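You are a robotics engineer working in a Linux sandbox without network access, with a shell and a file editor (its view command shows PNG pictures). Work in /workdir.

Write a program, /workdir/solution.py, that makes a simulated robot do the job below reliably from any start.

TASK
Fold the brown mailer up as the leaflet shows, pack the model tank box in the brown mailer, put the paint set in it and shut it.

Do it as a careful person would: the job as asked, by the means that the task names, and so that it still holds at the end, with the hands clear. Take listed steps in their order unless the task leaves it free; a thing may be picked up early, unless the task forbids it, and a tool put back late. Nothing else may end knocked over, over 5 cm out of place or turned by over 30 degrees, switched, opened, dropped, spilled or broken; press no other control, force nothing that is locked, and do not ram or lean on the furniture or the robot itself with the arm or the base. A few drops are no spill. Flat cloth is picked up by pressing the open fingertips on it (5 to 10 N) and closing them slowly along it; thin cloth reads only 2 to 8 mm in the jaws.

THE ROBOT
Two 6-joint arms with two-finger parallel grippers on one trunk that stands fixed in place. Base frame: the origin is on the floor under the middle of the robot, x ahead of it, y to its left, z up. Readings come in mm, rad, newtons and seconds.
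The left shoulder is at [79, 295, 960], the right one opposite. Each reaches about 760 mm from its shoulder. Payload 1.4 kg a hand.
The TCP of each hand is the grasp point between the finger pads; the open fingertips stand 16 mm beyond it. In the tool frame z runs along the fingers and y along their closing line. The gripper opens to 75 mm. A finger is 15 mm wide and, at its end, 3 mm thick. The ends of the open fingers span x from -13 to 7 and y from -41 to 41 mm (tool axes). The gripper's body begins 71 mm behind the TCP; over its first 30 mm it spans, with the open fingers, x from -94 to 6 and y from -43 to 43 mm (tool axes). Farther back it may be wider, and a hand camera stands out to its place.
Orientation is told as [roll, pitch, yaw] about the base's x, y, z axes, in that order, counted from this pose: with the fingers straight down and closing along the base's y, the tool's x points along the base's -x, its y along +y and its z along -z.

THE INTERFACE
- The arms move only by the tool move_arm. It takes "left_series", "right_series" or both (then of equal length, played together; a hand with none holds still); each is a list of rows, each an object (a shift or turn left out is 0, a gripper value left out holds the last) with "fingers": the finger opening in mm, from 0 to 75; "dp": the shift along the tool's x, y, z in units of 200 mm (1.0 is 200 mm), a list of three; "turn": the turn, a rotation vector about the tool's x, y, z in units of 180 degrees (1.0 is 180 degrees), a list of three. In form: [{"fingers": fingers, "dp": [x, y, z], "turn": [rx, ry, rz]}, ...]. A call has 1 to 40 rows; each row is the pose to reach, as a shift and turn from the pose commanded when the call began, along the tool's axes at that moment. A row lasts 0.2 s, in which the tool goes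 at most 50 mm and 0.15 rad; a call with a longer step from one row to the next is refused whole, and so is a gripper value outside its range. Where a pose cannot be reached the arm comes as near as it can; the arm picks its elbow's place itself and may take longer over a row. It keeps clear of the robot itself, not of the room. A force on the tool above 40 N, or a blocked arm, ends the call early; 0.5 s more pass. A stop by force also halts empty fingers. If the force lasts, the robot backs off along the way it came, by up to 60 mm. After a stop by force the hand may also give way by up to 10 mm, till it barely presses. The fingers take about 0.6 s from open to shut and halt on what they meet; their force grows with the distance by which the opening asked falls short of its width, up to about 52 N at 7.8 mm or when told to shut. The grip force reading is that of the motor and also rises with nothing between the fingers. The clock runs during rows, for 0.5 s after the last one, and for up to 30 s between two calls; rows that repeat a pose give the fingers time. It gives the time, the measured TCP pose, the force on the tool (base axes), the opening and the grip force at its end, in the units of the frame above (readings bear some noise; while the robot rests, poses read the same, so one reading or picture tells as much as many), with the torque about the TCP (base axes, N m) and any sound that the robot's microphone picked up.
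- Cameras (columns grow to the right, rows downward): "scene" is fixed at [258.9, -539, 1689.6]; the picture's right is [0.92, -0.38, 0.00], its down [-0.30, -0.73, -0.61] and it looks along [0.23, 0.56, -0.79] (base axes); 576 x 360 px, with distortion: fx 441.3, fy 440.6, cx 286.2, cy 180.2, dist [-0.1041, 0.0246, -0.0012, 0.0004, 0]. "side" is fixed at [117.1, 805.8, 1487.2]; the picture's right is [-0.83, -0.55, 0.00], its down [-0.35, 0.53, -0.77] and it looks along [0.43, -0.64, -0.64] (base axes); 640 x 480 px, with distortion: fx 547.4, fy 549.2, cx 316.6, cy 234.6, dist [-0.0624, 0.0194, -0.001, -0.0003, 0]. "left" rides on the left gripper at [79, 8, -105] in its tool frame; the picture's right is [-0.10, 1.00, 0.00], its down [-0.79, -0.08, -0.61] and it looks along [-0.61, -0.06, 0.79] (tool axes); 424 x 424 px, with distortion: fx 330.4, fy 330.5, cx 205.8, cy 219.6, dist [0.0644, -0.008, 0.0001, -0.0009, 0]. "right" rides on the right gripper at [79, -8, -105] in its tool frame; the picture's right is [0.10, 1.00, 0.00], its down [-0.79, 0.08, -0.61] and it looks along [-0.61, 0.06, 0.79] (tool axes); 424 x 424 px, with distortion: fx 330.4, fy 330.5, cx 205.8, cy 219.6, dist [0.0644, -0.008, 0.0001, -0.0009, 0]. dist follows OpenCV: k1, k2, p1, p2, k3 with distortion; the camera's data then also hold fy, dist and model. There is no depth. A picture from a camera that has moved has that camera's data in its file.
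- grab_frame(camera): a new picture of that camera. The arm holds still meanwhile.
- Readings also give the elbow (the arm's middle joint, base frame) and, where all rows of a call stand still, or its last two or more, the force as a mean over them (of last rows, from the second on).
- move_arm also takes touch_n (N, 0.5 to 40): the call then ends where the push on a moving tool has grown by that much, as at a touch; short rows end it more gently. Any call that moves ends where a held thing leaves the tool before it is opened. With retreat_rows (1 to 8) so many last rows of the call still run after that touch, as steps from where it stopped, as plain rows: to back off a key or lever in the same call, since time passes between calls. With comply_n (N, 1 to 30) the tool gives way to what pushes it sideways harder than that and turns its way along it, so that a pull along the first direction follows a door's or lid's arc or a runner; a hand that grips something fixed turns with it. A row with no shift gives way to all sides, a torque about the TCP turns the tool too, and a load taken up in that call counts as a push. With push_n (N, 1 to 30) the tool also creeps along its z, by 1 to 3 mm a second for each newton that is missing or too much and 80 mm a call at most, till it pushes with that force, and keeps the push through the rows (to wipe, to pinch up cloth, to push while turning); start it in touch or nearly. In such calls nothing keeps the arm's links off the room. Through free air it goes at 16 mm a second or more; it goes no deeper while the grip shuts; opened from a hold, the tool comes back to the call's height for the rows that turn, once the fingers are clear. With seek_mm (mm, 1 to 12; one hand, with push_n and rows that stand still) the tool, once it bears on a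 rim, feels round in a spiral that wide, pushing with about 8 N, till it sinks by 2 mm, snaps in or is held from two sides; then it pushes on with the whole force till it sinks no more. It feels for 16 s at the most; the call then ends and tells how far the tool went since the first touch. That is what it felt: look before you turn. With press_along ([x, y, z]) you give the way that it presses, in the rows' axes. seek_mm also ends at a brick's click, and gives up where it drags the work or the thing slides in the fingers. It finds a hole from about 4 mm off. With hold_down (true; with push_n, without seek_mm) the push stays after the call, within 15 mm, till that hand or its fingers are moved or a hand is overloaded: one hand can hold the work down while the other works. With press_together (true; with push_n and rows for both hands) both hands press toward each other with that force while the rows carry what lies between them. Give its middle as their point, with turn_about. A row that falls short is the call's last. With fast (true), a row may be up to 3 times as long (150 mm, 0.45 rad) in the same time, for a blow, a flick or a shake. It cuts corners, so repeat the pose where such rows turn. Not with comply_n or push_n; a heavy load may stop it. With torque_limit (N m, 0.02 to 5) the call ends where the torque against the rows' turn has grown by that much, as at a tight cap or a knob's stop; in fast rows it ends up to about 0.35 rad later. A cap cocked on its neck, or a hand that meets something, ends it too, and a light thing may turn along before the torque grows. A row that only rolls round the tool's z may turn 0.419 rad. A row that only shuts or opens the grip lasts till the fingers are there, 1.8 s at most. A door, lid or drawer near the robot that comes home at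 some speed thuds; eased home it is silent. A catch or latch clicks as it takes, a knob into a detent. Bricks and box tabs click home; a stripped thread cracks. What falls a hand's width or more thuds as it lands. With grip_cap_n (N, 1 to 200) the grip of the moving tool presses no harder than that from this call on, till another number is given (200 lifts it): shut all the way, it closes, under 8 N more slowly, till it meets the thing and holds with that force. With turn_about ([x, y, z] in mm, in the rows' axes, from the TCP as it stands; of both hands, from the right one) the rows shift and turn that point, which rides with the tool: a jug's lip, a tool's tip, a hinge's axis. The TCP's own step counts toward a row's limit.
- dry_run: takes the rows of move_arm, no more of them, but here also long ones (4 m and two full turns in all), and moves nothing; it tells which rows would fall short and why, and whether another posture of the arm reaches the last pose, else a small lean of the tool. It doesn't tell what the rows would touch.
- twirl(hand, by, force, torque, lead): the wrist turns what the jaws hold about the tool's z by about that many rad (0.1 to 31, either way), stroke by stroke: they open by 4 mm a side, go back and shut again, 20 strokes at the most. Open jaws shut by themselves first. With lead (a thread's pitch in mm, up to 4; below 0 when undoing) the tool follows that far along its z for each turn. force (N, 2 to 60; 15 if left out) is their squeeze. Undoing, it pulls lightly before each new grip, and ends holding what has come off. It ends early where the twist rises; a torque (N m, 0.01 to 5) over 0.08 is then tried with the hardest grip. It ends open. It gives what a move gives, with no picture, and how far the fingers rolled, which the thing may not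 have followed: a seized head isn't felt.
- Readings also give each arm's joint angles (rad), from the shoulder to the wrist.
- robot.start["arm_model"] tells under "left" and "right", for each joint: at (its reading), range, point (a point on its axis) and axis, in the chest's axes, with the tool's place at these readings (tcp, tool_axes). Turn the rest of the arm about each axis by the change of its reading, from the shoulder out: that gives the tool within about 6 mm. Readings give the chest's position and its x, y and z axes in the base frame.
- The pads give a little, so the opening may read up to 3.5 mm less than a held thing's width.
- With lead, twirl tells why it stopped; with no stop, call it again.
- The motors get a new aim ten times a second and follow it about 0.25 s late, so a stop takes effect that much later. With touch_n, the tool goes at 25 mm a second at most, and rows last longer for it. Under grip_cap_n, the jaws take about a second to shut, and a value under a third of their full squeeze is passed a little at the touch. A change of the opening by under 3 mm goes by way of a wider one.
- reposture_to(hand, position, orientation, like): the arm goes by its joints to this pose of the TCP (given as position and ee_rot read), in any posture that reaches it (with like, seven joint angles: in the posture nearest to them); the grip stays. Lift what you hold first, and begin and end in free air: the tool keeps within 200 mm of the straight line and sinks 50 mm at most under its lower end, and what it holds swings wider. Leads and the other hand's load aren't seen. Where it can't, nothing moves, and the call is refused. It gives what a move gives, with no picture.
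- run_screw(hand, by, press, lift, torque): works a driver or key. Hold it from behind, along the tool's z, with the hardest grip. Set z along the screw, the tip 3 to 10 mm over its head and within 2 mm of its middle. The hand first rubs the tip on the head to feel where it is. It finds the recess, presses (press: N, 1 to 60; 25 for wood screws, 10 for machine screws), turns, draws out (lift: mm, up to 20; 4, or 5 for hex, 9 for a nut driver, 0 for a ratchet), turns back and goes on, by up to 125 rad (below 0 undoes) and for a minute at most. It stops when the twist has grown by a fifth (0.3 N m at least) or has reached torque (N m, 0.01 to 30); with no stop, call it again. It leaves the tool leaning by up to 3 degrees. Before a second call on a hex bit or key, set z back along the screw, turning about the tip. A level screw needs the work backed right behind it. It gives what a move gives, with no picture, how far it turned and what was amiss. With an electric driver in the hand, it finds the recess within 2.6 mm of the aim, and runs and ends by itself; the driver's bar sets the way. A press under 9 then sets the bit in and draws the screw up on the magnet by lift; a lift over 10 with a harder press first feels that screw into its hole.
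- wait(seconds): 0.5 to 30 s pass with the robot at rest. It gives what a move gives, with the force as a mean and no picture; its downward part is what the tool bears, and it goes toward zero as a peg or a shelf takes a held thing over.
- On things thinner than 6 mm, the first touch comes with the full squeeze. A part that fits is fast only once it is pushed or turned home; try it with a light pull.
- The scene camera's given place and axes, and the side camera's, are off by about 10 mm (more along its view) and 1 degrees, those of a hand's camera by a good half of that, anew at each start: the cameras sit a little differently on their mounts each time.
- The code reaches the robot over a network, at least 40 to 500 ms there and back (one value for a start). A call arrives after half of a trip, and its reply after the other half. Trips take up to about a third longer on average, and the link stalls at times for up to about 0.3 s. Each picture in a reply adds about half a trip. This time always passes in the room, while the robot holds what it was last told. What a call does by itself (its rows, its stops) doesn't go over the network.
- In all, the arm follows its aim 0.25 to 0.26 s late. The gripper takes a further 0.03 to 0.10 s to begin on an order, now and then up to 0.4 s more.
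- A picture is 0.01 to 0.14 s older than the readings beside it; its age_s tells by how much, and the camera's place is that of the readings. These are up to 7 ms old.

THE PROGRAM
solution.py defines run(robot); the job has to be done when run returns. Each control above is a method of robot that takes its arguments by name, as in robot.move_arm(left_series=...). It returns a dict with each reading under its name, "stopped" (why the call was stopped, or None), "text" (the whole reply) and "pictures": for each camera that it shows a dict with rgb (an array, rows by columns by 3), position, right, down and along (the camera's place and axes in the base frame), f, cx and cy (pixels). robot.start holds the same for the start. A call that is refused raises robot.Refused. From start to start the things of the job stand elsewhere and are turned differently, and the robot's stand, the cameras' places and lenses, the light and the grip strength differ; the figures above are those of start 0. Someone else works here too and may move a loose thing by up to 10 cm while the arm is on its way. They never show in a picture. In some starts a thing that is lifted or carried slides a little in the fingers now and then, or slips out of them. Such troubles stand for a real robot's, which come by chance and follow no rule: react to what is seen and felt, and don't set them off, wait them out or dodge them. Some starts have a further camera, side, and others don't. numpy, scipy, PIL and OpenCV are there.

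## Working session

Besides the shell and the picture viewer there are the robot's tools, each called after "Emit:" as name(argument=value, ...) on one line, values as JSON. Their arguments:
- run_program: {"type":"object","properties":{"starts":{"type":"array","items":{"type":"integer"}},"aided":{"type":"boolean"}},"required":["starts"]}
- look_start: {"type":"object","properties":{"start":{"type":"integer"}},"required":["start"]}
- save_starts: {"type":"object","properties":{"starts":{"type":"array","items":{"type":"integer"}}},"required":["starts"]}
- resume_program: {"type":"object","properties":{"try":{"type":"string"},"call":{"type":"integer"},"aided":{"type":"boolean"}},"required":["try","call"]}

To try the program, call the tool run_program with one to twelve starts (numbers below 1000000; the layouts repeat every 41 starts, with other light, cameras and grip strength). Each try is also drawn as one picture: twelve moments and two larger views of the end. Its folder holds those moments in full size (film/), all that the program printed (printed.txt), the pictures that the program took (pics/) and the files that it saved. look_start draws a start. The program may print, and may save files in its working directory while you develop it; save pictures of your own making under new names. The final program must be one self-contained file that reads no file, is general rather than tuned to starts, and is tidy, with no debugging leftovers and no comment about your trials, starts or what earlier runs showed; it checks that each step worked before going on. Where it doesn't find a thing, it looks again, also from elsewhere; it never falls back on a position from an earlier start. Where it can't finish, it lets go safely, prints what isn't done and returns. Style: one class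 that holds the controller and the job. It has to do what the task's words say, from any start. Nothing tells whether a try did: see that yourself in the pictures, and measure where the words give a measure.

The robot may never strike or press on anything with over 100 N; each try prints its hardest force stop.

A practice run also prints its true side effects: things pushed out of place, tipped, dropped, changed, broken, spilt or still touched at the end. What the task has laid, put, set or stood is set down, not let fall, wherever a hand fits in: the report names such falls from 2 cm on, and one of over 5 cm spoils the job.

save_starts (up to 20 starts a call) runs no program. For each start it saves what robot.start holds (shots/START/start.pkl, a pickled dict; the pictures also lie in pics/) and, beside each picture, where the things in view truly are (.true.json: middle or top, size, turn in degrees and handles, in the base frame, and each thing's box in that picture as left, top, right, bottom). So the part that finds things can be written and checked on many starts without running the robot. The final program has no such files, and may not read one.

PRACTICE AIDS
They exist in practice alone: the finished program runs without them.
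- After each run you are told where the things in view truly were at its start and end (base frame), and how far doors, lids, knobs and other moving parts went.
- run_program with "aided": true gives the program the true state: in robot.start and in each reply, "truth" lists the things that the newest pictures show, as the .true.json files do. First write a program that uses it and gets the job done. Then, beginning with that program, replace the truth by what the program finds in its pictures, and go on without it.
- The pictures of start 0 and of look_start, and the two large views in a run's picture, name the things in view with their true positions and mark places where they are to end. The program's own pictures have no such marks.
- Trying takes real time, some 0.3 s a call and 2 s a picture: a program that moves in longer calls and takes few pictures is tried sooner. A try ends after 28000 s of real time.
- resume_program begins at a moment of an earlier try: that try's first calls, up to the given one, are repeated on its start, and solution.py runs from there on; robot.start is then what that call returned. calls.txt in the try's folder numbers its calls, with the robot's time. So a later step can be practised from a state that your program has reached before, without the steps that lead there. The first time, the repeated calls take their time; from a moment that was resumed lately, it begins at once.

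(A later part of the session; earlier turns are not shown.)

```bash
cd /workdir; ls; wc -l src/*.py dev/*.py
```

```text
dev
pics
runs
shots
solution.py
src
start0
  109 src/a_head.py
  268 src/b_arm.py
   73 src/c_model.py
  150 src/d_see.py
   27 src/e_job.py
    4 src/z_tail.py
   33 dev/cal.py
   30 dev/cal2.py
   53 dev/common.py
   25 dev/e1.py
   25 dev/e10.py
   16 dev/e2.py
   14 dev/e3.py
   25 dev/e4.py
   24 dev/e5.py
   33 dev/e6.py
   31 dev/e7.py
   31 dev/e8.py
   22 dev/e9.py
   24 dev/fing.py
   45 dev/fitc.py
   65 dev/flat.py
   19 dev/geom.py
   51 dev/harness.py
   27 dev/kin.py
   98 dev/lib0.py
    8 dev/mk.py
   23 dev/mock.py
   14 dev/mont.py
   19 dev/rect.py
   34 dev/rect2.py
   37 dev/s1.py
    9 dev/s2.py
   22 dev/s3.py
   14 dev/scan.py
   17 dev/survey.py
   16 dev/top.py
    5 dev/zoom.py
 1540 total
```

```bash
cd /workdir; cat src/a_head.py src/b_arm.py
```

```text
"""Folds the mailer blank, packs the tank box and the paint set in it and shuts it.

Mailer frame: u to the right, v towards the lid, z up from the underside of the base (mm).
Hand poses are written for the right hand in that frame and mirrored for the left one.
"""
from collections import namedtuple

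import cv2
import numpy as np
from scipy.ndimage import gaussian_filter, gaussian_filter1d, map_coordinates
from scipy.spatial.transform import Rotation

HANDS = ("left", "right")
SIDE = {"left": -1, "right": 1}
OTHER = {"left": "right", "right": "left"}
U, V, Z = np.eye(3)
TABLE = 750.0
CARD = 3.0
SPRING = 22.0                                   # degrees by which a crease springs back
DOWN = np.diag([-1.0, 1.0, -1.0])               # the tool's axes at zero roll, pitch and yaw
JOINTS = [0, 1, 3, 4, 5, 6]
STIFFNESS = np.array([72.0, 68.0, 67.0, 11.5, 12.0, 10.0])      # N m / rad
SLACK = np.radians([0.18, 0.68, 0.40, 0.27, 0.34, 0.30])        # by which a joint trails its aim
FLEX = np.radians([0.0, 0.08, 0.15, 0.45, 0.0, 0.0])            # per N m, unseen by the readings
TIP = np.array([0.0, 0.0, 15.5])

# Right half of the blank: name, parent, point on the crease, direction across it, outline.
# The outline runs anticlockwise from one end of the crease to the other.
PANELS = [
    ("front", "base", (0, -51.5), (0, -1), [(-86.5, -51.5), (-86.5, -111.8), (86.5, -111.8), (86.5, -51.5)]),
    ("back", "base", (0, 51.5), (0, 1), [(86.5, 51.5), (86.5, 112.4), (-86.5, 112.4), (-86.5, 51.5)]),
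    ("lid", "back", (0, 112.4), (0, 1), [(77.2, 112.4), (77.2, 212.1), (-77.2, 212.1), (-77.2, 112.4)]),
    ("tuck", "lid", (0, 212.1), (0, 1), [(73, 212.1), (73, 250), (70.5, 259), (64, 265.4), (55, 268), (-55, 268),
                                         (-64, 265.4), (-70.5, 259), (-73, 250), (-73, 212.1)]),
    ("front ear", "front", (85, -80), (1, 0), [(85, -110), (109, -108.5), (133, -94), (133, -58), (130, -55), (85, -54.5)]),
    ("back ear", "back", (85, 80), (1, 0), [(85, 54.5), (130, 55), (133, 58), (133, 94), (109, 108.5), (85, 110)]),
    ("outer", "base", (88.3, 0), (1, 0), [(88.3, -53), (149.4, -53), (149.4, 53), (88.3, 53)]),
    ("top", "outer", (149.4, 0), (1, 0), [(149.4, -49.2), (156.1, -49.2), (156.1, 49.2), (149.4, 49.2)]),
    ("inner", "top", (156.1, 0), (1, 0), [(156.1, -49), (216, -46), (216, 46), (156.1, 49)]),
    ("wing", "lid", (77.2, 160), (1, 0), [(77.2, 115), (90, 117.8), (100, 122.7), (110.3, 130.6), (120.3, 141.7),
                                          (130.2, 157), (130, 187.5), (77.2, 206.5)]),
]
BASE = [(-88.3, -51.5), (88.3, -51.5), (88.3, 51.5), (-88.3, 51.5)]

# Layout of the estimated state: joint zeros, camera mounts, the mailer's pose, its folds, one picture's own error.
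ZERO = {"left": slice(0, 6), "right": slice(6, 12)}
MOUNT = {"left": slice(12, 18), "right": slice(18, 24), "scene": slice(24, 30), "side": slice(30, 36)}
POSE, FOLDS, WOBBLE = slice(36, 42), slice(42, 58), slice(58, 64)

Spot = namedtuple("Spot", "pose opening wrench")
Panel = namedtuple("Panel", "name parent pivot axis outline normals limits")


class Trouble(Exception):
    """A step did not go as planned."""


def turn(axis, degrees):
    return cv2.Rodrigues(np.radians(degrees) * np.asarray(axis, float))[0]


def frame(rotation=np.eye(3), position=(0, 0, 0)):
    pose = np.eye(4)
    pose[:3, :3], pose[:3, 3] = rotation, position
    return pose


def screw(x):
    return frame(cv2.Rodrigues(np.array(x[:3], float))[0], x[3:6])


def rotvec(rotation):
    return Rotation.from_matrix(rotation).as_rotvec()


def carry(pose, points):
    return np.asarray(points, float) @ pose[:3, :3].T + pose[:3, 3]


def inverse(pose):
    return frame(pose[:3, :3].T, -pose[:3, :3].T @ pose[:3, 3])


def unit(vectors):
    vectors = np.asarray(vectors, float)
    return vectors / (np.linalg.norm(vectors, axis=-1, keepdims=True) + 1e-12)


def polar(degrees):
    return np.cos(np.radians(degrees)), np.sin(np.radians(degrees))


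class MailerJob:
    def __init__(self, robot):
        self.robot = robot
        self.reading = robot.start
        self.arms = {hand: self.arm_model(hand) for hand in HANDS}
        self.aim = {hand: self.read_pose(hand) for hand in HANDS}
        self.joints = {hand: self.read_joints(hand) for hand in HANDS}
        self.drift = {hand: np.zeros(6) for hand in HANDS}
        self.wrench = {hand: np.zeros(6) for hand in HANDS}
        self.opening = {hand: 75.0 for hand in HANDS}
        self.panels = self.cut_panels()
        self.index = {panel.name: k for k, panel in enumerate(self.panels)}
        self.marks = self.edge_marks()
        self.state = np.zeros(64)
        self.spread = np.diag(np.r_[[0.04] * 12, ([0.012] * 3 + [5, 5, 8]) * 2, ([0.02] * 3 + [10, 10, 15]) * 2,
                                    [1e-4] * 28] ** 2)
        self.obstacles = []

    # ------------------------------------------------------------------ the arms

    def arm_model(self, hand):
        model, start = self.robot.start["arm_model"][hand], self.robot.start
        chest = frame(np.array(start["chest axes"], float).T, start["chest position"])
        tool = frame(Rotation.from_matrix(np.array(model["tool_axes"]).T).as_matrix(), model["tcp"])
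        return {"axes": unit(np.array(model["axis"])[JOINTS] @ chest[:3, :3].T),
                "points": carry(chest, np.array(model["point"])[JOINTS]), "tool": chest @ tool,
                "at": np.array(model["at"])[JOINTS], "range": np.array(model["range"])[JOINTS]}

    def read_pose(self, hand):
        rotation = Rotation.from_euler("xyz", self.reading[hand + "_ee_rot"]).as_matrix() @ DOWN
        return frame(rotation, self.reading[hand + "_position"])

    def read_joints(self, hand):
        return np.array(self.reading[hand + "_joint angles"], float)[JOINTS]

    def chain(self, hand, joints):
        """The tool's pose and each joint's axis and place, by the robot's own model."""
        arm, link, axes, points = self.arms[hand], np.eye(4), [], []
        for axis, point, angle in zip(arm["axes"], arm["points"], joints - arm["at"]):
            axes.append(link[:3, :3] @ axis)
            points.append(carry(link, point))
            rotation = cv2.Rodrigues(axis * angle)[0]
            link = link @ frame(rotation, point - rotation @ point)
        return link @ arm["tool"], np.array(axes), np.array(points)

    def true_chain(self, hand, joints):
        """As chain, with the calibrated joint zeros and the sag under the arm's weight."""
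        tool, axes, points = self.chain(hand, joints)
        weights = np.array([[1, 1, 0, 0, 0, 0], [1, 1, 1, 0, 0, 0], [1] * 6]) * np.array([[0.012], [0.008], [0.008]])
        levers = np.array([points[2], points[3], carry(tool, (-40, 0, -140))])[:, None] - points
        load = ((levers[..., 0] * axes[:, 1] - levers[..., 1] * axes[:, 0]) * weights).sum(0)
        return self.chain(hand, joints + self.state[ZERO[hand]] + FLEX * load)

    def tool(self, hand):
        return self.true_chain(hand, self.read_joints(hand))[0]

    def solve(self, hand, pose, joints=None):
        """Joint readings that truly bring the tool to the pose, and their least margin to a joint's end."""
        if joints is None:
            bearing = SIDE[hand] * np.arctan2(*(pose[:2, 3] - self.arms[hand]["points"][0, :2])[::-1])
            roll = SIDE[hand] * np.arctan2(pose[1, 0] + pose[0, 1], pose[1, 1] - pose[0, 0])
            joints = np.array([bearing, 0.4, 1.6, 1.0, 1.57, (bearing + roll + np.pi) % (2 * np.pi) - np.pi])
        for _ in range(40):
            tool, axes, points = self.true_chain(hand, joints)
            error = np.r_[pose[:3, 3] - tool[:3, 3], 200 * rotvec(pose[:3, :3] @ tool[:3, :3].T)]
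            if np.linalg.norm(error) < 0.05:
                ends = self.arms[hand]["range"]
                return joints, min((joints - ends[:, 0]).min(), (ends[:, 1] - joints).min())
            jacobian = np.vstack([np.cross(axes, tool[:3, 3] - points).T, 200 * axes.T])
            step = np.linalg.solve(jacobian.T @ jacobian + 10 * np.eye(6), jacobian.T @ error)
            joints = joints + step / max(1.0, np.abs(step).max() / 0.4)
        return joints, -1.0

    def spot(self, hand, point, rotation, opening, at=TIP, push=(0, 0, 0), base=None):
        """The hand with its point `at` on `point`, pushing there; both in the mailer's frame, as for the right hand."""
        base = self.box() if base is None else base
        mirror = np.diag([SIDE[hand], 1.0, 1.0])
        lever = rotation @ np.asarray(at, float)
        pose = base @ frame(mirror @ rotation @ np.diag([1.0, SIDE[hand], 1.0]), mirror @ (point - lever))
        force, lever = (base[:3, :3] @ mirror @ vector for vector in (np.asarray(push, float), lever))
        return Spot(pose, opening, np.r_[force, np.cross(lever, force) / 1000])

    def here(self, hand, shift=(0, 0, 0), opening=None):
        """Where the hand is meant to be now, shifted along the base's axes."""
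        pose = frame(position=shift) @ self.true_chain(hand, self.joints[hand])[0]
        return Spot(pose, self.opening[hand] if opening is None else opening, np.zeros(6))

    def move(self, pace=30.0, rest=0, cap=None, **paths):
        """Takes the hands through their spots in straight lines, by up to `pace` mm a row."""
        paths = {hand: [path] if isinstance(path, Spot) else path for hand, path in paths.items()}
        last = {hand: self.here(hand)._replace(wrench=self.wrench[hand]) for hand in paths}
        joints = {hand: self.joints[hand] for hand in paths}
        tracks = {hand: [] for hand in paths}
        for k in range(max(map(len, paths.values()))):
            goal = {hand: path[min(k, len(path) - 1)] for hand, path in paths.items()}
            steps = {hand: inverse(last[hand].pose) @ goal[hand].pose for hand in paths}
            count = int(max(max(np.linalg.norm(step[:3, 3]) / pace, np.linalg.norm(rotvec(step[:3, :3])) / 0.12,
                                np.linalg.norm((goal[hand].wrench - last[hand].wrench)[:3]) / 8)
                            for hand, step in steps.items())) + 1
            for hand, step in steps.items():
                for part in np.arange(1, count + 1) / count:
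                    pose = last[hand].pose @ screw(part * np.r_[rotvec(step[:3, :3]), step[:3, 3]])
                    joints[hand], margin = self.solve(hand, pose, joints[hand])
                    if margin < 0.01:
                        raise Trouble(f"the {hand} hand cannot reach {np.round(pose[:3, 3])}")
                    wrench = (1 - part) * last[hand].wrench + part * goal[hand].wrench
                    tracks[hand].append((joints[hand], goal[hand].opening, wrench))
            last = goal
        self.play({hand: track + track[-1:] * rest for hand, track in tracks.items()}, cap)

    def land(self, hand, goal):
        """Sets the hand down on the spot first and only then loads it; gives by how much higher it came to rest."""
        self.move(pace=8, rest=1, **{hand: Spot(frame(position=-4 * Z) @ goal.pose, goal.opening, np.zeros(6))})
        rise = float(np.clip(self.tool(hand)[2, 3] - goal.pose[2, 3], -4, 4))
        self.move(rest=1, **{hand: goal._replace(pose=frame(position=rise * Z) @ goal.pose)})
        return rise

    def leave(self, hand, *path, pace=15):
        """Unloads the hand where it is, and only then moves it away."""
        self.move(pace=pace, **{hand: [self.here(hand)] * 2 + list(path)})

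    def play(self, tracks, cap=None):
        """Runs joint tracks, aiming beyond them by what the joints' friction and the wanted push take up."""
        aims = {}
        for hand, track in tracks.items():
            before, drift, aims[hand] = self.joints[hand], self.drift[hand], []
            for joints, opening, wrench in track:
                drift = np.clip(drift + 3 * (joints - before), -SLACK, SLACK)
                tool, axes, points = self.chain(hand, joints)
                torques = np.cross(axes, tool[:3, 3] - points) @ wrench[:3] / 1000 + axes @ wrench[3:]
                ends = self.arms[hand]["range"]
                aim = np.clip(joints + drift + torques / STIFFNESS, ends[:, 0] + 0.012, ends[:, 1] - 0.012)
                aims[hand].append(self.chain(hand, aim)[0])
                before = joints
            self.joints[hand], self.opening[hand], self.wrench[hand] = track[-1]
            self.drift[hand] = drift
        rows, last = [], dict(self.aim)
        for k in range(len(track)):
            steps = {hand: inverse(last[hand]) @ aims[hand][k] for hand in tracks}
            steps = {hand: np.r_[rotvec(step[:3, :3]), step[:3, 3]] for hand, step in steps.items()}
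            count = int(max(max(np.linalg.norm(s[:3]) / 0.148, np.linalg.norm(s[3:]) / 49.5) for s in steps.values())) + 1
            rows += [{hand: (last[hand] @ screw(steps[hand] * n / count), tracks[hand][k][1]) for hand in tracks}
                     for n in range(1, count + 1)]
            last = {hand: aims[hand][k] for hand in tracks}
        for first in range(0, len(rows), 40):
            self.send(rows[first:first + 40], cap)

    def send(self, rows, cap):
        orders = {} if cap is None else {"grip_cap_n": cap}
        for hand in rows[0]:
            steps = [(inverse(self.aim[hand]) @ row[hand][0], row[hand][1]) for row in rows]
            orders[hand + "_series"] = [{"fingers": float(opening), "dp": (step[:3, 3] / 200).tolist(),
                                         "turn": (rotvec(step[:3, :3]) / np.pi).tolist()} for step, opening in steps]
        self.reading = self.robot.move_arm(**orders)
        self.aim.update({hand: pose for hand, (pose, _) in rows[-1].items()})
        if self.reading["stopped"] or "out of reach" in self.reading["text"]:
            self.regain()

    def regain(self):
        """After a call that fell short, takes the hands' true places for their aims."""
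        cause = self.reading["stopped"] or "a pose was out of reach"
        for hand in HANDS:
            self.joints[hand], self.aim[hand] = self.read_joints(hand), self.read_pose(hand)
            self.drift[hand], self.wrench[hand] = np.zeros(6), np.zeros(6)
        raise Trouble(f"a move was cut short: {cause}")

    def settle(self, *hands):
        """Nudges hands in free air until they are within a millimetre or so of where they are meant to be."""
        for _ in range(2):
            tracks = {}
            for hand in hands:
                wanted, joints = self.joints[hand], self.read_joints(hand)
                miss = self.chain(hand, wanted)[0][:3, 3] - self.chain(hand, joints)[0][:3, 3]
                if np.linalg.norm(miss) > 1.3:
                    error, lead = wanted - joints, self.drift[hand] + wanted - joints
                    lead = np.where(lead * error > 0, np.maximum(abs(lead), 0.7 * SLACK), SLACK) * np.sign(error)
                    tracks[hand] = np.where(abs(error) > 0.001, lead, self.drift[hand])
            if not tracks:
                return
            self.drift.update(tracks)
            self.send([{hand: (self.chain(hand, self.joints[hand] + lead)[0], self.opening[hand])
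                        for hand, lead in tracks.items()}], None)

    def grip(self, hand, opening, cap=None, rest=0):
        self.play({hand: [(self.joints[hand], opening, self.wrench[hand])] * (1 + rest)}, cap)
        return self.reading[hand + "_opening"]

    # ------------------------------------------------------------------ keeping clear

    @staticmethod
    def hull(hand, opening):
        """Balls (x, y, z, radius) in tool axes that make up the hand."""
        rows = [(14, -3, 1.5), (5, -11, 2.5), (-4, -18, 3), (-16, -25, 4), (-30, -33, 5), (-45, -45, 7), (-62, -70, 8)]
        balls = [(x, side * (opening / 2 + r), z, r) for z, far, r in rows for side in (-1, 1)
                 for x in np.linspace(far, 7 - r, 2 + int(-far / 12))]
        balls += [(x, y, -86, 15) for x in np.linspace(-79, -9, 5) for y in (-28, -9, 9, 28)]
        balls += [(-44, 0, z, 35) for z in (-130, -160, -190)]
        balls += [(x, -8 * SIDE[hand], -105, r) for x, r in ((15, 12), (35, 12), (55, 12), (82, 24))]
        return np.array(balls, float)

    def balls(self, hand, joints, opening):
        """The hand, wrist and forearm as balls in the base frame."""
        tool, axes, points = self.true_chain(hand, joints)
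        hull = self.hull(hand, opening)
        wrist = points[4] - axes[4] * ((points[4] - points[3]) @ axes[4])
        arm = [np.r_[wrist + axes[4] * d, 35] for d in (-67, -33, 0, 33, 67)] + [np.r_[points[3], 54]]
        arm += [np.r_[points[3] + (points[2] - points[3]) * part, 32] for part in np.linspace(0.2, 1, 6)]
        return np.vstack([np.c_[carry(tool, hull[:, :3]), hull[:, 3]], arm])

    def card_gaps(self, balls):
        """For each panel, how far the nearest ball is from it."""
        gaps = []
        for panel, pose in zip(self.panels, self.panel_poses()):
            local = carry(inverse(pose), balls[:, :3])
            beside = np.maximum((local[:, :2] @ panel.normals.T - panel.limits).max(1), 0)
            gaps.append((np.hypot(beside, local[:, 2] - CARD / 2) - balls[:, 3]).min() - CARD / 2)
        return np.array(gaps)

    def room_gap(self, balls):
        """How far the balls are from the robot's own platform and from the things that stand about."""
        gaps = []
        for pose, half in self.obstacles + [(frame(position=(0, 0, 840)), (172, 450, 25))]:
            beyond = np.maximum(np.abs(carry(inverse(pose), balls[:, :3])) - half, 0)
            gaps.append((np.linalg.norm(beyond, axis=1) - balls[:, 3]).min())
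        return min(gaps)

    @staticmethod
    def arm_gap(one, two):
        return (np.linalg.norm(one[:, None, :3] - two[:, :3], axis=2) - one[:, 3:] - two[:, 3]).min()

    def gaps(self, hand, joints, opening):
        balls, other = self.balls(hand, joints, opening), OTHER[hand]
        return np.array([(balls[:, 2] - balls[:, 3]).min() - TABLE, self.card_gaps(balls).min(), self.room_gap(balls),
                         self.arm_gap(balls, self.balls(other, self.joints[other], self.opening[other]))])

    def route(self, hand, goal):
        """A joint track to the goal that keeps clear of everything: straight if it can be, else by way of higher poses."""
        start, (end, margin) = self.joints[hand], self.solve(hand, goal.pose)
        if margin < 0.01:
            raise Trouble(f"the {hand} hand cannot reach {np.round(goal.pose[:3, 3])}")
        openings = (self.opening[hand], goal.opening)
        ends = [self.gaps(hand, joints, opening) for joints, opening in zip((start, end), openings)]

        def lifted(joints, rise, back):
            pose = self.true_chain(hand, joints)[0]
            inward = unit((self.arms[hand]["points"][0] - pose[:3, 3]) * (1, 1, 0))
            found, margin = self.solve(hand, frame(position=rise * Z + back * inward) @ pose, joints)
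            return found if margin > 0.02 else None

        def leg(first, second):
            reach = np.linalg.norm(self.chain(hand, second)[0][:3, 3] - self.chain(hand, first)[0][:3, 3])
            return list(np.linspace(first, second, int(max(reach / 40, np.abs(second - first).max() / 0.12)) + 2)[1:])

        best = (-np.inf, None)
        for rise, back in ((0, 0), (40, 0), (80, 20), (60, 80), (130, 40), (110, 120), (200, 100), (180, 180)):
            vias = [lifted(joints, rise, back) for joints in (start, end)] if rise else []
            stops = [start] + [via for via in vias if via is not None] + [end]
            track = sum((leg(a, b) for a, b in zip(stops, stops[1:])), [])
            places = np.array([self.chain(hand, joints)[0][:3, 3] for joints in [start] + track])
            slack = np.inf
            for joints, place in zip(track, places[1:]):
                away = np.linalg.norm(place - places[[0, -1]], axis=1)
                wanted = np.minimum(22, np.min([gap - 3 + 0.15 * d for gap, d in zip(ends, away)], axis=0))
                slack = min(slack, (self.gaps(hand, joints, goal.opening) - wanted).min())
                if slack < best[0]:
                    break
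            if slack > best[0]:
                best = (slack, track)
            if slack >= 0:
                break
        if best[0] < -12:
            raise Trouble(f"the {hand} hand finds no clear way")
        return [(joints, goal.opening, np.zeros(6)) for joints in best[1]]

    def travel(self, **goals):
        """Takes the hands through free air to their goals, together where they stay apart."""
        tracks = {hand: self.route(hand, goal) for hand, goal in goals.items()}
        count = max(map(len, tracks.values()))
        tracks = {hand: track + track[-1:] * (count - len(track)) for hand, track in tracks.items()}
        if len(tracks) == 2 and min(self.arm_gap(self.balls("left", *a[:2]), self.balls("right", *b[:2]))
                                    for a, b in zip(tracks["left"], tracks["right"])) < 20:
            for hand, goal in goals.items():
                self.travel(**{hand: goal})
        else:
            self.play({hand: track + track[-1:] for hand, track in tracks.items()})
```

```bash
cd /workdir; cat src/c_model.py src/d_see.py src/e_job.py src/z_tail.py
```

```text
    # ------------------------------------------------------------------ the mailer's model

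    @staticmethod
    def cut_panels():
        def panel(name, parent, pivot, across, outline):
            outline = np.array(outline, float)
            normals = unit((np.roll(outline, -1, 0) - outline) @ [[0, -1], [1, 0]])
            return Panel(name, parent, np.r_[pivot, CARD / 2], np.array([across[1], -across[0], 0.0]), outline, normals,
                         (normals * outline).sum(1))

        panels = [panel("base", None, (0, 0), (0, 0), BASE)] + [panel(*row) for row in PANELS[:4]]
        middle = [p.name for p in panels]
        for hand, side in SIDE.items():
            for name, parent, pivot, across, outline in PANELS[4:]:
                flip = np.array([side, 1])
                panels.append(panel(f"{hand} {name}", parent if parent in middle else f"{hand} {parent}",
                                    flip * pivot, flip * across, (flip * outline)[::side]))
        return panels

    def box(self):
        return frame(Rotation.from_euler("xyz", self.state[POSE][:3]).as_matrix(), self.state[POSE][3:])

    def fold(self, name):
        return np.degrees(self.state[FOLDS][self.index[name] - 1])

    def panel_poses(self):
        """For each panel, the pose that takes the flat blank's coordinates to the base frame."""
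        poses = [self.box()]
        for panel, angle in zip(self.panels[1:], self.state[FOLDS]):
            rotation = cv2.Rodrigues(panel.axis * angle)[0]
            poses.append(poses[self.index[panel.parent]] @ frame(rotation, panel.pivot - rotation @ panel.pivot))
        return np.array(poses)

    def restart(self, where, values, deviations):
        """Sets part of the state anew, unrelated to all that is known."""
        where = np.arange(len(self.state))[where]
        self.state[where] = values
        self.spread[where, :] = self.spread[:, where] = 0
        self.spread[where, where] = np.square(deviations)

    def expect(self, name, degrees, doubt):
        self.restart(FOLDS.start + self.index[name] - 1, np.radians(degrees), np.radians(doubt))

    def place(self, pose, doubt):
        """Takes the mailer to lie on the table about there."""
        yaw = np.arctan2(pose[1, 0], pose[0, 0])
        self.restart(POSE, [0, 0, yaw, pose[0, 3], pose[1, 3], TABLE], [1e-3, 1e-3, doubt / 150, doubt, doubt, 0.1])

    def edge_marks(self):
        """Points along the cut edges and the creases: panel, place, direction out of the panel, whether a crease."""
        marks = []
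        for k, panel in enumerate(self.panels[1:], 1):
            corners = panel.outline
            for n, (first, second) in enumerate(zip(corners, np.roll(corners, -1, 0))):
                count = max(1, int(np.linalg.norm(second - first) / 5))
                for part in (np.arange(count) + 0.5) / count:
                    point, crease = first + part * (second - first), n == len(corners) - 1
                    beyond = point + 2.5 * panel.normals[n]
                    joined = any((p.normals @ beyond < p.limits).all() for p in self.panels)
                    notch = np.hypot(point[0], point[1] + 112) < 13
                    slot = abs(abs(point[0]) - 88) < 3 and abs(point[1]) < 14 or abs(point[0]) > 215 and abs(point[1]) < 12
                    rim = crease and panel.name.endswith(("top", "inner"))
                    if (crease or not joined) and not (notch or slot or rim):
                        marks.append((k, *point, *panel.normals[n], crease))
        marks = np.array(marks)
        flat = np.zeros((len(marks), 1))
        owners = marks[:, 0].astype(int)
        moved = np.eye(len(self.panels), dtype=bool)
        for k, panel in enumerate(self.panels[1:], 1):
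            moved[k] |= moved[self.index[panel.parent]]
        return {"panel": owners, "point": np.c_[marks[:, 1:3], flat + CARD / 2], "out": np.c_[marks[:, 3:5], flat],
                "crease": marks[:, 5] > 0, "moved": moved[owners, 1:]}

    # ------------------------------------------------------------------ seeing

    def snap(self, camera):
        return self.prepare(camera, self.robot.grab_frame(camera=camera)["pictures"][camera])

    def prepare(self, camera, picture):
        axes = Rotation.from_matrix(np.array([picture[key] for key in ("right", "down", "along")]).T).as_matrix()
        shot = {"camera": camera, "pose": frame(axes, picture["position"]), "rgb": picture["rgb"],
                "focal": np.array([picture["f"], picture.get("fy", picture["f"])]),
                "centre": np.array([picture["cx"], picture["cy"]]), "dist": np.array(picture.get("dist", np.zeros(5)))}
        if camera in HANDS:
            shot.update(joints=self.read_joints(camera), opening=self.opening[camera],
                        pose=inverse(self.read_pose(camera)) @ shot["pose"])
        colour = gaussian_filter(picture["rgb"].astype(np.float32), (0.7, 0.7, 0))
        red, green, blue = colour.transpose(2, 0, 1)
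        shot.update(red=red, brown=red - blue, card=(red - blue > 0.28 * red) & (green > 0.6 * red) & (red > 45))
        return shot

    def camera_pose(self, shot):
        """The camera's true pose, and how each of its unknowns would move it (turn, shift at the origin)."""
        camera, twists = shot["camera"], np.zeros((len(self.state), 6))
        pose = shot["pose"]
        if camera in HANDS:
            tool, axes, points = self.true_chain(camera, shot["joints"])
            twists[ZERO[camera]] = np.c_[axes, np.cross(points, axes)]
            pose = tool @ pose
        for where in (MOUNT[camera], WOBBLE):
            pose = pose @ screw(self.state[where])
            axes = pose[:3, :3].T
            twists[where] = np.block([[axes, np.cross(pose[:3, 3], axes)], [np.zeros((3, 3)), axes]])
        return pose, twists

    @staticmethod
    def project(shot, pose, points):
        local = carry(inverse(pose), points)
        x, y = (local[..., k] / np.maximum(local[..., 2], 1.0) for k in (0, 1))
        k1, k2, p1, p2, _ = shot["dist"]
        r2 = np.minimum(x * x + y * y, 1.5)
        radial = 1 + k1 * r2 + k2 * r2 * r2
        return np.stack([x * radial + 2 * p1 * x * y + p2 * (r2 + 2 * x * x),
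                         y * radial + 2 * p2 * x * y + p1 * (r2 + 2 * y * y)], -1) * shot["focal"] + shot["centre"]

    @staticmethod
    def sample(image, pixels):
        return map_coordinates(image, [pixels[..., 1], pixels[..., 0]], order=1, mode="nearest")

    def learn_fingertips(self, shot):
        """Finds the two open fingertips in a hand's picture, which tells where its camera sits."""
        where, level = MOUNT[shot["camera"]], np.median(shot["red"][shot["card"]]) if shot["card"].any() else 150
        tips = np.array([(6.0, side * (shot["opening"] / 2 + 1.4), 14.0) for side in (-1, 1)])

        def pixels(mount):
            return self.project(shot, shot["pose"] @ screw(mount), tips)

        for k, guess in enumerate(pixels(self.state[where])):
            left, top = np.maximum(guess.astype(int) - (35, 40), 0)
            window = cv2.resize(shot["red"][top:top + 90, left:left + 70], None, fx=4, fy=4, interpolation=cv2.INTER_CUBIC)
            finger = np.percentile(window[-60:], 10)
            dark = cv2.morphologyEx((window < (finger + level) / 2).astype(np.uint8), cv2.MORPH_OPEN, np.ones((7, 7)))
            labels = cv2.connectedComponents(dark)[1]
            rows, columns = np.nonzero((labels == np.bincount(labels[-1], dark[-1]).argmax()) & (dark > 0))
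            if len(rows) < 2000 or rows.min() < 8 or np.ptp(columns[rows < rows.min() + 28]) > 50:
                continue
            seen = np.array([columns[rows < rows.min() + 8].mean() - 1.5, rows.min() - 2]) / 4 + (left, top)
            now = pixels(self.state[where])[k]
            slope = np.zeros((2, len(self.state)))
            slope[:, where] = np.array([(pixels(self.state[where] + d)[k] - now) / 1e-4 for d in 1e-4 * np.eye(6)]).T
            doubt = slope @ self.spread @ slope.T + 0.7 ** 2 * np.eye(2)
            if (seen - now) @ np.linalg.solve(doubt, seen - now) < 20:
                gain = self.spread @ slope.T @ np.linalg.inv(doubt)
                self.state += gain @ (seen - now)
                self.spread -= gain @ slope @ self.spread

    def place_marks(self, eye, chosen=slice(None)):
        """The marks in the base frame, on the face that is turned to the eye, with their directions out and along."""
        poses = self.panel_poses()[self.marks["panel"][chosen]]
        points = np.einsum("nij,nj->ni", poses[:, :3, :3], self.marks["point"][chosen]) + poses[:, :3, 3]
        out, face = np.einsum("nij,nj->ni", poses[:, :3, :3], self.marks["out"][chosen]), poses[:, :3, 2]
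        face = face * np.sign(((eye - points) * face).sum(1))[:, None]
        return points + face * CARD / 2, out, face

    def hidden(self, eye, points):
        """Which points some panel hides from the eye."""
        hidden = np.zeros(len(points), bool)
        for panel, pose in zip(self.panels, self.panel_poses()):
            start, ends = carry(inverse(pose), eye), carry(inverse(pose), points)
            part = (CARD / 2 - start[2]) / (ends[:, 2] - start[2] + 1e-9)
            hits = start[:2] + part[:, None] * (ends[:, :2] - start[:2])
            hidden |= (part > 0) & (part < 1) & ((hits @ panel.normals.T - panel.limits).max(1) < 0)
        return hidden

    def find_edges(self, shot, reach):
        """Looks across each mark in view for its edge; gives the marks, the edges' pixels and their normals."""
        pose = self.camera_pose(shot)[0]
        points, out, face = self.place_marks(pose[:3, 3])
        pixels = self.project(shot, pose, points)
        normals = unit((self.project(shot, pose, points + np.cross(face, out)) - pixels) @ [[0, -1], [1, 0]])
        normals *= np.sign(((self.project(shot, pose, points + out) - pixels) * normals).sum(1))[:, None]
        size = np.array(shot["red"].shape[::-1])
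        seen = ((points - pose[:3, 3]) @ pose[:3, 2] > 30) & (np.abs(pixels - size / 2) < size / 2 - 3).all(1)
        chosen = np.nonzero(seen & ~self.hidden(pose[:3, 3], points))[0]
        steps = np.arange(-reach - 8, reach + 8.01, 0.5)
        lines = pixels[chosen, None] + normals[chosen, None] * steps[:, None]
        inside = (np.abs(lines - size / 2) < size / 2 - 3).all(-1)
        brown, red = self.sample(shot["brown"], lines), self.sample(shot["red"], lines)
        level = np.median(shot["brown"][shot["card"]]) if shot["card"].any() else 50.0
        score = -2 * gaussian_filter1d(brown, 1.5, order=1, axis=1) / level
        score *= (np.roll(brown, 8, 1) > 0.6 * level) & (np.roll(brown, -12, 1) < 0.5 * level) & (np.roll(red, -14, 1) > 75)
        valley = 150 * gaussian_filter1d(np.log(red + 1), 4, order=2, axis=1) * (brown.min(1) > 0.55 * level)[:, None]
        score = np.where(self.marks["crease"][chosen, None], valley * (reach <= 8), score)
        score *= (np.abs(steps) <= reach) & np.roll(inside, -14, 1) & np.roll(inside, 8, 1)
        best = (score * (1 - 0.3 * np.abs(steps) / reach)).argmax(1).clip(1, len(steps) - 2)
        before, peak, after = (score[np.arange(len(best)), best + k] for k in (-1, 0, 1))
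        offsets = steps[best] + 0.5 * np.clip(0.5 * (before - after) / (before - 2 * peak + after - 1e-9), -0.5, 0.5)
        found = (peak > 0.08) & (np.abs(offsets) < reach - 0.3)
        chosen = chosen[found]
        return chosen, pixels[chosen] + normals[chosen] * offsets[found, None], normals[chosen]

    def edge_errors(self, shot, chosen, edges, normals):
        """How far the marks lie from their edges (pixels), and how that changes with the state."""
        pose, twists = self.camera_pose(shot)
        points = self.place_marks(pose[:3, 3], chosen)[0]
        pixels = self.project(shot, pose, points)
        slopes = np.stack([((self.project(shot, pose, points + 0.01 * axis) - pixels) * normals).sum(1) / 0.01
                           for axis in np.eye(3)], 1)
        poses = self.panel_poses()
        axes = np.array([poses[0][:3, 0], poses[0][:3, 1], Z])
        twists = -twists
        twists[POSE] = np.block([[axes, np.cross(poses[0][:3, 3], axes)], [np.zeros((3, 3)), np.eye(3)]])
        for k, (panel, link) in enumerate(zip(self.panels[1:], poses[1:]), FOLDS.start):
            axis = link[:3, :3] @ panel.axis
            twists[k] = np.r_[axis, np.cross(carry(link, panel.pivot), axis)]
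        jacobian = np.c_[np.cross(points, slopes), slopes] @ twists.T
        jacobian[:, FOLDS] *= self.marks["moved"][chosen]
        return ((pixels - edges) * normals).sum(1), jacobian

    def fit(self, shot, reaches):
        """Draws the state towards the edges in the picture; gives the number of marks that then lie on an edge."""
        self.restart(WOBBLE, 0, [0.004] * 3 + [0.9] * 3)
        prior, knowledge = self.state.copy(), np.linalg.inv(self.spread)
        for reach in reaches:
            edges, scale = self.find_edges(shot, reach), max(0.8, reach / 4)
            for _ in range(3):
                errors, jacobian = self.edge_errors(shot, *edges)
                weights = 1 / (scale ** 2 + errors ** 2)
                curvature = knowledge + jacobian.T @ (jacobian * weights[:, None])
                self.state -= np.linalg.solve(curvature, jacobian.T @ (errors * weights) + knowledge @ (self.state - prior))
        self.spread = np.linalg.inv(curvature)
        return int((np.abs(errors) < 1.2).sum())

    # ------------------------------------------------------------------ the job

    @staticmethod
    def tilted(yaw, *tilts):
        """Tool axes in the mailer's frame: fingers down, camera `yaw` degrees from +u, then each (axis, degrees)."""
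        rotation = turn(Z, yaw) @ np.diag([1.0, -1.0, -1.0])
        for axis, degrees in tilts:
            rotation = turn(axis, degrees) @ rotation
        return rotation

    def park(self, *hands):
        self.travel(**{hand: Spot(frame(turn(Z, SIDE[hand] * 60) @ DOWN, (300, -SIDE[hand] * 300, 940)), 75, np.zeros(6))
                       for hand in hands})

    def calibrate(self):
        """Each hand looks at the flat blank from several postures, which gives its joint zeros and its camera's mount."""
        base = frame(turn(Z, -90), self.box()[:3, 3])
        views = [((110, 0, 120), 0, 10, 15), ((95, -10, 90), -80, 15, 15), ((110, 20, 80), 0, 35, -25),
                 ((110, 0, 90), -45, 5, 35), ((100, 30, 110), 30, 30, 25)]
        for n, (point, yaw, out, back) in enumerate(views):
            self.travel(**{hand: self.spot(hand, point, self.tilted(yaw, (V, out), (U, back)), 75, base=base)
                           for hand in HANDS})
            for hand in HANDS:
                shot = self.snap(hand)
                self.learn_fingertips(shot)
                self.fit(shot, (45, 35, 25, 15, 8, 5, 3, 3) if n < 2 else (20, 12, 6, 3, 3))


def run(robot):
    MailerJob(robot).run()
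```

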